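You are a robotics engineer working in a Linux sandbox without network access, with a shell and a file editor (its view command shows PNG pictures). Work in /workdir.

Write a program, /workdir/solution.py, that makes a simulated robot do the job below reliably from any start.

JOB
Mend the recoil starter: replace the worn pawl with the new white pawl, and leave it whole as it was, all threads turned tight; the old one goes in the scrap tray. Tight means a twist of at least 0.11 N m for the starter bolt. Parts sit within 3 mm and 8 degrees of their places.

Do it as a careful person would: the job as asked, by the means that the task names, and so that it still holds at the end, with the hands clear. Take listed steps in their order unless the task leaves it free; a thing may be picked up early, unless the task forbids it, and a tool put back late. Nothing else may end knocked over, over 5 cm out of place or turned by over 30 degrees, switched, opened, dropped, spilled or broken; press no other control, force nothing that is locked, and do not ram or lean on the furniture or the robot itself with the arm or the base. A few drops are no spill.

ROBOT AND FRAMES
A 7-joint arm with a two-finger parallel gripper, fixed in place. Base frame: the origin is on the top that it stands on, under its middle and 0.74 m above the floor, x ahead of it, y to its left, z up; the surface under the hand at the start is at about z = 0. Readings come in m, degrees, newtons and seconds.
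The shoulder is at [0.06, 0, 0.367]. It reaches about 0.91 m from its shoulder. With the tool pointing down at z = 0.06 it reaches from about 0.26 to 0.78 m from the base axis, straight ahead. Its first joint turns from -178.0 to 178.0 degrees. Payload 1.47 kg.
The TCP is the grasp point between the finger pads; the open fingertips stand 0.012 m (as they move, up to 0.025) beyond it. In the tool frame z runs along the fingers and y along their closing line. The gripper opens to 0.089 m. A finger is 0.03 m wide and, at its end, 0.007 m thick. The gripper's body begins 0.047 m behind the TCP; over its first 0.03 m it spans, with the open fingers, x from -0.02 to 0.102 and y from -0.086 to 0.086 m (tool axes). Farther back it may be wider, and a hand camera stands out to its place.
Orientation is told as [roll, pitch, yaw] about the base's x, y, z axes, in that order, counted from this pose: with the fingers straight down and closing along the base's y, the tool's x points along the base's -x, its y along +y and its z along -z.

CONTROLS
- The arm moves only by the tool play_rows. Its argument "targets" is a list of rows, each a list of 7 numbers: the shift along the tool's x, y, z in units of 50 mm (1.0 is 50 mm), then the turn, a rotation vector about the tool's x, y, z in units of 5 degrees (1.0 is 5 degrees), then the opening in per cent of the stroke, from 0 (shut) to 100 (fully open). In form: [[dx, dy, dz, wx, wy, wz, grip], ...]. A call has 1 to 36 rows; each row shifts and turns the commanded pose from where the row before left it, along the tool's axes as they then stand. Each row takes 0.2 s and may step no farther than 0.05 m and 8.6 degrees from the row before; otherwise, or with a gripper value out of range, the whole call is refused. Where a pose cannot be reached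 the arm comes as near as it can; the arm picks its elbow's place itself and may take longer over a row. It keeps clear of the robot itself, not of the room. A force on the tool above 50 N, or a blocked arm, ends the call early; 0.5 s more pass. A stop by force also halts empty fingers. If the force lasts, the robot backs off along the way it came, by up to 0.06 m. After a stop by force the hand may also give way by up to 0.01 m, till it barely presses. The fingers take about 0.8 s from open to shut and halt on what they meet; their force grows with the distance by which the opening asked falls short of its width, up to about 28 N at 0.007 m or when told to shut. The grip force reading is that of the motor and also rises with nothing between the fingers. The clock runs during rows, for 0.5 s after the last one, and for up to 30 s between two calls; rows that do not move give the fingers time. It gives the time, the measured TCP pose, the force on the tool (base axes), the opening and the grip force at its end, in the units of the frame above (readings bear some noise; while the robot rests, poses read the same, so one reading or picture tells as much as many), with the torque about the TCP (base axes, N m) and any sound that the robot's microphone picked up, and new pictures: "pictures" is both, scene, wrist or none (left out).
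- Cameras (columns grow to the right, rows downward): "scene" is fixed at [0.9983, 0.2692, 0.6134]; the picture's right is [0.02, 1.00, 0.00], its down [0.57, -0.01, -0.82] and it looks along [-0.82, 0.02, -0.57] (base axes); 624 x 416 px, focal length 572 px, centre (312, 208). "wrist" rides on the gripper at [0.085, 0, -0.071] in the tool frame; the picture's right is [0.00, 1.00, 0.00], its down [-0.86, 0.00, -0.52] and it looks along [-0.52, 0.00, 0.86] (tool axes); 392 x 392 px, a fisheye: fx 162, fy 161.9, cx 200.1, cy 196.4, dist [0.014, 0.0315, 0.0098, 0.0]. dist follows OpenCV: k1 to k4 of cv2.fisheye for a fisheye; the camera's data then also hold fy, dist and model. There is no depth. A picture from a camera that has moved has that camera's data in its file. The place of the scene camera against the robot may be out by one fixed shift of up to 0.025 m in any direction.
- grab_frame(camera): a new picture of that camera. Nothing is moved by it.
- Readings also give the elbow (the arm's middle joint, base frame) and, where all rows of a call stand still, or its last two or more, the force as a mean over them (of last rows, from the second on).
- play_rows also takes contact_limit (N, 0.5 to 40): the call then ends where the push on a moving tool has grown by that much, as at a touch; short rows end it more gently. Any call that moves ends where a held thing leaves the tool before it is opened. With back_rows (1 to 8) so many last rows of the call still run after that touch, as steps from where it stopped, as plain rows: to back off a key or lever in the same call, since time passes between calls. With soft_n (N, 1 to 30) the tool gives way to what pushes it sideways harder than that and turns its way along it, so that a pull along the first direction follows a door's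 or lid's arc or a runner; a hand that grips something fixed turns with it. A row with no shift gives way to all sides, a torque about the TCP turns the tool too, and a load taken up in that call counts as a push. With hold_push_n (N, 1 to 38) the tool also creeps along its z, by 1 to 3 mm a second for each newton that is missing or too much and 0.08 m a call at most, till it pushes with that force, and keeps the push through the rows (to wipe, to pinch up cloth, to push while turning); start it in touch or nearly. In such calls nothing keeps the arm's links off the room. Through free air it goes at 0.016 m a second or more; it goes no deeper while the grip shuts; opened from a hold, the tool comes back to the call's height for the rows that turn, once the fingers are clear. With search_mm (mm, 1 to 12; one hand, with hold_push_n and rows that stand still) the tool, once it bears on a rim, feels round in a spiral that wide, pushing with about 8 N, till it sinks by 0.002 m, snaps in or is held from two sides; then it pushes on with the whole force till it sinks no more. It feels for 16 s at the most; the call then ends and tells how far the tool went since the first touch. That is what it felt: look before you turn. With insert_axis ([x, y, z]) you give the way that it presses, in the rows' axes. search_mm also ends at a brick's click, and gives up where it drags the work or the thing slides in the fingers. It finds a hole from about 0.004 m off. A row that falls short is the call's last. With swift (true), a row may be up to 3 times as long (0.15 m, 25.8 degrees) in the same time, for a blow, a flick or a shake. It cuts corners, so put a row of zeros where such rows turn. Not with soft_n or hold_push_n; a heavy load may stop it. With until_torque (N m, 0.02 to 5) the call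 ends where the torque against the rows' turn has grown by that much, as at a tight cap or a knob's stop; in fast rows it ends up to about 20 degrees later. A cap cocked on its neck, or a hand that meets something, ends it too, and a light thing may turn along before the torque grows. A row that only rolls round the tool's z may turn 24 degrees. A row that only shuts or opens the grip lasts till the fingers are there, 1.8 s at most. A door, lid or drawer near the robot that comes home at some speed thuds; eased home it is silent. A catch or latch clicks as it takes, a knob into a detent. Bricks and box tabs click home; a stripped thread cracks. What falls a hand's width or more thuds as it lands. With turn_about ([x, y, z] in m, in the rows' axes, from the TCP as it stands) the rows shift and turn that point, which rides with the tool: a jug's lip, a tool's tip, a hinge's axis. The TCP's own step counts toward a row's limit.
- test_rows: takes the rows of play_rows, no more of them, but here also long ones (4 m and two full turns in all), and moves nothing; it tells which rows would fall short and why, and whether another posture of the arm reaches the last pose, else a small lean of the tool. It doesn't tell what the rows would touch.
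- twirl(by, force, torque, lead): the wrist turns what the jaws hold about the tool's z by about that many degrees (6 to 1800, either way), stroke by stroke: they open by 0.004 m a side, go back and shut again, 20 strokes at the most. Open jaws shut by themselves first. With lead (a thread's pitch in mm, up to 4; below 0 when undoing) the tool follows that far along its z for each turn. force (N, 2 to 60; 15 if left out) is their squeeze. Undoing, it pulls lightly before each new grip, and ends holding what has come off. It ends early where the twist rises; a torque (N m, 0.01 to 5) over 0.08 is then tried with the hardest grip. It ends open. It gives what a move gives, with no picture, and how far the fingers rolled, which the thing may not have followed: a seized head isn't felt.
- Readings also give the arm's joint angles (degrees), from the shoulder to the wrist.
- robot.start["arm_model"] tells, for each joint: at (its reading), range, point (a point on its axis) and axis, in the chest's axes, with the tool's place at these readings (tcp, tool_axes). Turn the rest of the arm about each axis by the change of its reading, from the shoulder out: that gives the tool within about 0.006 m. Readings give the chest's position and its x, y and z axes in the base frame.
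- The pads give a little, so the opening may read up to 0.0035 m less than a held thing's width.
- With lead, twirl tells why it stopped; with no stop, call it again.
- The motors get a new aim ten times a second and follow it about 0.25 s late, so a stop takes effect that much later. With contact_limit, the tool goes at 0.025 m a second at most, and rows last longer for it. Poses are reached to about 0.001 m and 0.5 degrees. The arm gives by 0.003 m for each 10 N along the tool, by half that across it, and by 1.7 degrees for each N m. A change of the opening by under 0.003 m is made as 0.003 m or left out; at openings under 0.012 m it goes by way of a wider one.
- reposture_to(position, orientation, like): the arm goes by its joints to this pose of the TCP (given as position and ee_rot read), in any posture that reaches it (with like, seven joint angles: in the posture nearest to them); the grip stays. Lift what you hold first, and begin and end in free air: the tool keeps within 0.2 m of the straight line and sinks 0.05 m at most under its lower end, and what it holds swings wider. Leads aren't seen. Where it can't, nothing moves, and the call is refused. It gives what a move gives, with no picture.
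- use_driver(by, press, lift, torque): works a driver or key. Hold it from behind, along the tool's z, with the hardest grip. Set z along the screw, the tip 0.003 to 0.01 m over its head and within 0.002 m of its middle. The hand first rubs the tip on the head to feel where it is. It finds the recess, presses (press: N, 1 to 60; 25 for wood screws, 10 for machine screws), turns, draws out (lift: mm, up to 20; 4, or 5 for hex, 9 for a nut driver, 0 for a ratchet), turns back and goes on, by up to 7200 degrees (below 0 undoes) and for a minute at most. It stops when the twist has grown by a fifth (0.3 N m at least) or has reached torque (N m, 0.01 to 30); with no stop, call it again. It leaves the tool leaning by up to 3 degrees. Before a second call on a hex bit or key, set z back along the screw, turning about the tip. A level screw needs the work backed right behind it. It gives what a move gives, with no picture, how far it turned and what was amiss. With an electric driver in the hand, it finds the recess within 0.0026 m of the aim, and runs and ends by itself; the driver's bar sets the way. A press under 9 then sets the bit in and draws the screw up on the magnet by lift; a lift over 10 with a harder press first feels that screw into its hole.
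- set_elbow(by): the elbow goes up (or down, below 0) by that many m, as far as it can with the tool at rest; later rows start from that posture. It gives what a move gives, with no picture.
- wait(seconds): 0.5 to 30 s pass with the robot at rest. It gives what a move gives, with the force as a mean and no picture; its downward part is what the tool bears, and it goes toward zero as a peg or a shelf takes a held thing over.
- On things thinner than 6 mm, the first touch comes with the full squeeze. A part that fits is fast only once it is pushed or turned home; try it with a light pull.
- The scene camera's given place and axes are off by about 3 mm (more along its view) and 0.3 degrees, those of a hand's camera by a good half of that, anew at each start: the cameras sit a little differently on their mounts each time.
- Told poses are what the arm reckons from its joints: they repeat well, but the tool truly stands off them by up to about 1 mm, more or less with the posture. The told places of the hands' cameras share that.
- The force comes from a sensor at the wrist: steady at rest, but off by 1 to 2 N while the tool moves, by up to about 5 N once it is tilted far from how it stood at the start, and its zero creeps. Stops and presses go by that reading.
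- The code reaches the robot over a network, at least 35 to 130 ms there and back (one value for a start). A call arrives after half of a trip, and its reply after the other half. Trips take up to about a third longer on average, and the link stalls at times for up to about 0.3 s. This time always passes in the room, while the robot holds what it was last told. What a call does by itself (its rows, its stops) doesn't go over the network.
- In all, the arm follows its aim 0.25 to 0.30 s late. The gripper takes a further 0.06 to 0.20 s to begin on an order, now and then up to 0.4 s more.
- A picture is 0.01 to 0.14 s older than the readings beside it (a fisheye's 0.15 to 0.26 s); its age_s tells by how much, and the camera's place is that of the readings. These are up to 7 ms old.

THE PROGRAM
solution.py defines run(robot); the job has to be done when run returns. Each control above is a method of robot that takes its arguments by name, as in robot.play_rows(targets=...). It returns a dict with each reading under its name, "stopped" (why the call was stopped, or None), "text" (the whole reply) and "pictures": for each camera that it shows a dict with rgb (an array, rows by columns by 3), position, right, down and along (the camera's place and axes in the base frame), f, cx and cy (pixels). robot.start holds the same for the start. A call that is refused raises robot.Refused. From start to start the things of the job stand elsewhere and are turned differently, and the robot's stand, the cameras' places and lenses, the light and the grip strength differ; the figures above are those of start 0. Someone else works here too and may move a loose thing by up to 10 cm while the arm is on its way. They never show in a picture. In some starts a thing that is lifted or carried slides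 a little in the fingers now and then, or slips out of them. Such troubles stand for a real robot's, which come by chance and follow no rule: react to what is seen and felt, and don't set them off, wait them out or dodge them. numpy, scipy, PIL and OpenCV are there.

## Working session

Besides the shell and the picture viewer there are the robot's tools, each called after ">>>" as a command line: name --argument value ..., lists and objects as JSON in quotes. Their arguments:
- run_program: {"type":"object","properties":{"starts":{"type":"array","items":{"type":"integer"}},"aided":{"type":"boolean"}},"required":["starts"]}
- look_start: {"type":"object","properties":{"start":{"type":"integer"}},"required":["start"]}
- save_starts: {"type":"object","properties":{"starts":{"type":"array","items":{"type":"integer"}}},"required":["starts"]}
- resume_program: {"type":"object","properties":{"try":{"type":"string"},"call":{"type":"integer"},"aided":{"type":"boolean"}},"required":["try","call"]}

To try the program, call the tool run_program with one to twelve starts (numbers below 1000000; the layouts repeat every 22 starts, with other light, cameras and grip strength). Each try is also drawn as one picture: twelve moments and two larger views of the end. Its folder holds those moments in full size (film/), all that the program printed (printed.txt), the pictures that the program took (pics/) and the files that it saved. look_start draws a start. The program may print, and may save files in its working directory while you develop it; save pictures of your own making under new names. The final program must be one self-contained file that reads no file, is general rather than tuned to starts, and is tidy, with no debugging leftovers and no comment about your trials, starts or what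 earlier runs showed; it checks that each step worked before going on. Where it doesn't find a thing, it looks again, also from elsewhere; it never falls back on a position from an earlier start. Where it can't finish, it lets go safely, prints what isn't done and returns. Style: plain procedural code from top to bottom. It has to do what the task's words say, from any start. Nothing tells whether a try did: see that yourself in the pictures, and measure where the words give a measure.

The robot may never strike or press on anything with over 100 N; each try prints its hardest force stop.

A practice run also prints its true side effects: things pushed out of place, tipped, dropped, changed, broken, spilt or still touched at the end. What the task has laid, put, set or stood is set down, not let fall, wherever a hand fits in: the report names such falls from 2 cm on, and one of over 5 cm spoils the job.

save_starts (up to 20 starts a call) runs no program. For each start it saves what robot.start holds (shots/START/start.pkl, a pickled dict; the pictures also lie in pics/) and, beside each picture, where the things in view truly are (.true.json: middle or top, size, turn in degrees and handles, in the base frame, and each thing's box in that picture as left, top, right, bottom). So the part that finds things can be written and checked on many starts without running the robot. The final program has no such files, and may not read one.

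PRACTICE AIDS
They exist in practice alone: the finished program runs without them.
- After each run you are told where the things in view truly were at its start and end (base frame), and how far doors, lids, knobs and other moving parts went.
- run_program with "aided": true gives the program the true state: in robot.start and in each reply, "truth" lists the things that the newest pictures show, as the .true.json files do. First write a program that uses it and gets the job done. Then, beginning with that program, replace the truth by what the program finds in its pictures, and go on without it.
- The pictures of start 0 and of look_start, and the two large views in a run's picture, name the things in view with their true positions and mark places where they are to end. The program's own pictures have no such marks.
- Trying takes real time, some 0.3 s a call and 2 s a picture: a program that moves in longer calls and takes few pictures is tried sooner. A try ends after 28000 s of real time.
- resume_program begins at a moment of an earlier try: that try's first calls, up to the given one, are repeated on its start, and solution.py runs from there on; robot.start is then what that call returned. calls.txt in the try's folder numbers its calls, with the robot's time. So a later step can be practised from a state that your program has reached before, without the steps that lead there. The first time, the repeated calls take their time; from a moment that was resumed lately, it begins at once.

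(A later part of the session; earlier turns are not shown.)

```bash
cd /workdir && ./lg 022_start2 "SAVED survey" "SAVED ready" 130 | grep -v "T \(recoil\|guide\|brake\|worn\|starter\|stab\)" | sed -n 3,24p; grep "T white" runs/022_start15/log.txt | tail -2; ./lg 022_start12 "come_down plate" "Traceback" 140 | grep -v "^ T [^g]\|set_opening" | head -34
```

```text
 = choose_station ([0.494 0.114 0. ], 119.7176)
#25 find pawl None
 #27 play 54.2 [0.6424, 0.0464, 0.0992] [131.8 0. ] err [-0.2 -0.2 -0.7] F [-0.3, 0.1, -0.3] M 0.0 w 0.0888 
 #28 play[8] 55.0 [0.6425, 0.0463, 0.0979] [131.8 -0. ] err [-0.2 -0.3 -1.1] F [-0.2, 0.1, -0.3] M -0.01 w 0.0888 
#29 recognise pawl . [ 0.586 0.11 0.006 150. 0. ] 0.1400
 = recognise [ 0.589 0.1022 0.006 330.0802 180. ]
 = find [ 0.589 0.1022 0.006 330.0802 180. ]
 #30 set_opening 57.0 [0.6424, 0.0462, 0.0988] [131.8 -0. ] err [-0.3 -0.4 -0.2] F [0.0, 0.0, -0.4] M 0.0 w 0.0235 
 #31 play 60.0 [0.5809, 0.0881, 0.0983] [60.1 0. ] err [-0.1 -0.2 -0.6] F [0.0, -0.1, -0.3] M 0.0 w 0.0235 
 #32 play[8] 62.2 [0.5815, 0.0877, 0.0601] [60.1 0. ] err [ 0.4 -0.6 -0. ] F [-0.1, 0.0, -0.4] M 0.0 w 0.0235 
#33 take pawl [ 0.589 0.1022 0.006 330.0802 180. ] [ 0.581 0.0883 0.0251 420.0802 0. ] 0.0120
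 #34 play[3] 66.4 [0.5812, 0.0876, 0.0256] [60.1 0. ] err [ 0.1 -0.6 0.2] F [-0.3, 0.1, 0.4] M 0.0 w 0.0235 stopped in row 11
 #35 play 67.2 [0.5809, 0.0877, 0.0265] [60.1 0. ] err [-0.2 -0.5 0.1] F [-0.2, 0.2, -0.3] M -0.01 w 0.0235 
#35 shut_on pawl [ 0.589 0.1022 0.0064 330.0802 180. ] 0.0120
 #36 set_opening 68.4 [0.5809, 0.0877, 0.0264] [60.1 0. ] err [-0.2 -0.5 0. ] F [-0.2, 0.3, -0.2] M 0.0 w 0.0 
TROUBLE the pawl is not in the fingers
 T white pawl [0.556, 0.054, 0.011] 151.0 180 [0.0, 0.022]
 T pawl block [0.596, 0.154, 0.008] 11.0 0 [0.0, 0.016]
 #38 play 69.3 [0.58, 0.088, 0.0558] [60.1 0. ] err [-0.9 -0.2 -0.5] F [-0.7, 0.3, 0.1] M -0.01 w 0.0 
#38 find pawl 330.0802
 #39 play 73.5 [0.5189, 0.1495, 0.0994] [-34.1 -0. ] err [ 0.3 -0.3 0.3] F [0.1, 0.0, -0.4] M -0.01 w 0.0 
#40 recognise pawl . [ 0.589 0.1022 0.006 330.0802 180. ] 0.1400
    T white pawl [0.39, 0.098, 0.04] 71.0 168 [0.026, 0.054]
    T white pawl [0.39, 0.089, 0.04] 63.0 169 [0.026, 0.054]
#150 come_down plate [ 0.375 0.1214 0.0738 21.0718 0. ]
 #151 play 269.1 [0.3752, 0.1219, 0.1096] [21.1 -0. ] err [0.2 0.5 0.6] F [0.3, -0.4, 0.1] M -0.01 w 0.038 
 #152 play[4] 271.5 [0.3749, 0.1214, 0.0745] [21.1 -0. ] err [-0.1 0. 0.6] F [0.2, -0.4, -0.1] M 0.0 w 0.038 
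#152 shut_on plate [ 0.375 0.1214 0.0439 350.8655 0. ] 0.0240
 #154 play 274.3 [0.3745, 0.1209, 0.0975] [21.1 -0. ] err [-0.4 -0.4 0.4] F [0.3, 0.1, -0.9] M -0.02 w 0.0255 
#154 park
#154 set_down [ 0.6318 0.2959 0.0305 27.3608 0. ]
 #155 play 275.6 [0.397, 0.1334, 0.1474] [21.6 0. ] err [-0.1 0. 0.3] F [-0.1, -0.5, 0.0] M -0.01 w 0.0 stopped in row 4: the held thing lef
TROUBLE the arm was stopped on its way: stopped in row 4: the held thing left the tool; the commanded pose is now the measured one
 #156 play 276.4 [0.3974, 0.1332, 0.177] [21.6 0. ] err [ 0.3 -0.1 -0.1] F [0.1, -0.3, 0.2] M 0.0 w 0.0 
 #158 play 280.4 [0.3175, 0.1017, 0.1292] [21.6 0. ] err [-0.4 -0.4 0.2] F [0.1, -0.8, 0.0] M -0.01 w 0.0887 
 #160 play 282.4 [0.3733, 0.1241, 0.1288] [21.6 0. ] err [-0.4 -0.1 -0.2] F [-0.3, -0.8, -0.1] M -0.01 w 0.0887 
 #162 play 284.2 [0.302, 0.1448, 0.1287] [31. 0.] err [-0. -0.5 -0.3] F [0.1, -0.5, 0.0] M -0.01 w 0.0887 
 T guide plate [0.374, 0.122, 0.062] -13.0 19 [0.043, 0.081]
#165 hover starter .
 #166 play 287.9 [0.3745, 0.1211, 0.1091] [21.1 -0. ] err [-0.4 -0.2 0.2] F [0.2, -0.8, 0.2] M -0.01 w 0.0385 
 = hover ([ 0.3751 0.1213 -0. 350.9223 0. ], .)
#167 come_down plate [ 0.3751 0.1213 0.0739 21.0593 0. ]
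 #168 play 288.9 [0.3745, 0.1211, 0.1092] [21.1 0. ] err [-0.6 -0.2 0.3] F [-0.1, -0.6, 0.0] M -0.01 w 0.0385 
 #169 play[4] 291.3 [0.3753, 0.1217, 0.0738] [21.1 0. ] err [ 0.2 0.3 -0.1] F [0.1, 0.0, -0.1] M 0.0 w 0.0385 
#169 shut_on plate [ 0.3751 0.1213 0.044 350.9223 0. ] 0.0240
 #171 play 293.9 [0.3746, 0.1216, 0.0967] [21.1 0. ] err [-0.4 0.2 -0.2] F [0.1, -0.1, -0.7] M -0.01 w 0.0255 
#171 park
#171 set_down [ 0.6323 0.2961 0.0297 27.3608 0. ]
 #172 play 298.6 [0.6325, 0.2963, 0.1044] [27.4 0. ] err [ 0.2 0.1 -0.5] F [-0.1, -0.4, -0.6] M 0.0 w 0.0255 
 #173 play[8] 301.1 [0.6329, 0.296, 0.0529] [27.4 0. ] err [ 0.5 -0.1 -0.1] F [-0.7, -0.3, -0.2] M 0.0 w 0.0 stopped in row 11: the held thi
TROUBLE the arm was stopped on its way: stopped in row 11: the held thing left the tool; the commanded pose is now the measured one
 #174 play 302.1 [0.6326, 0.2952, 0.0827] [27.4 0. ] err [ 0.2 -0.8 -0.3] F [0.1, -0.7, -0.1] M -0.01 w 0.0 
 #176 play 306.7 [0.5702, 0.2383, 0.1291] [42.3 0. ] err [ 0.1 -0.4 0.1] F [0.0, -0.4, 0.3] M -0.01 w 0.0887 
 #178 play 308.6 [0.6238, 0.2662, 0.1289] [42.3 0. ] err [ 0.4 -0.1 -0.1] F [0.0, -0.5, -0.1] M 0.0 w 0.0887 
 #180 play 311.7 [0.5875, 0.2661, 0.1288] [77.6 0. ] err [ 0.3 -0.1 -0.2] F [0.0, -0.3, -0.1] M 0.0 w 0.0887 
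 T guide plate [0.632, 0.296, 0.007] -11.0 0 [0.0, 0.013]
#183 hover starter .
 #184 play 317.6 [0.3748, 0.1208, 0.1091] [21. 0.] err [-0.2 -0.4 0.1] F [0.0, -0.3, -0.4] M 0.0 w 0.0375 
```

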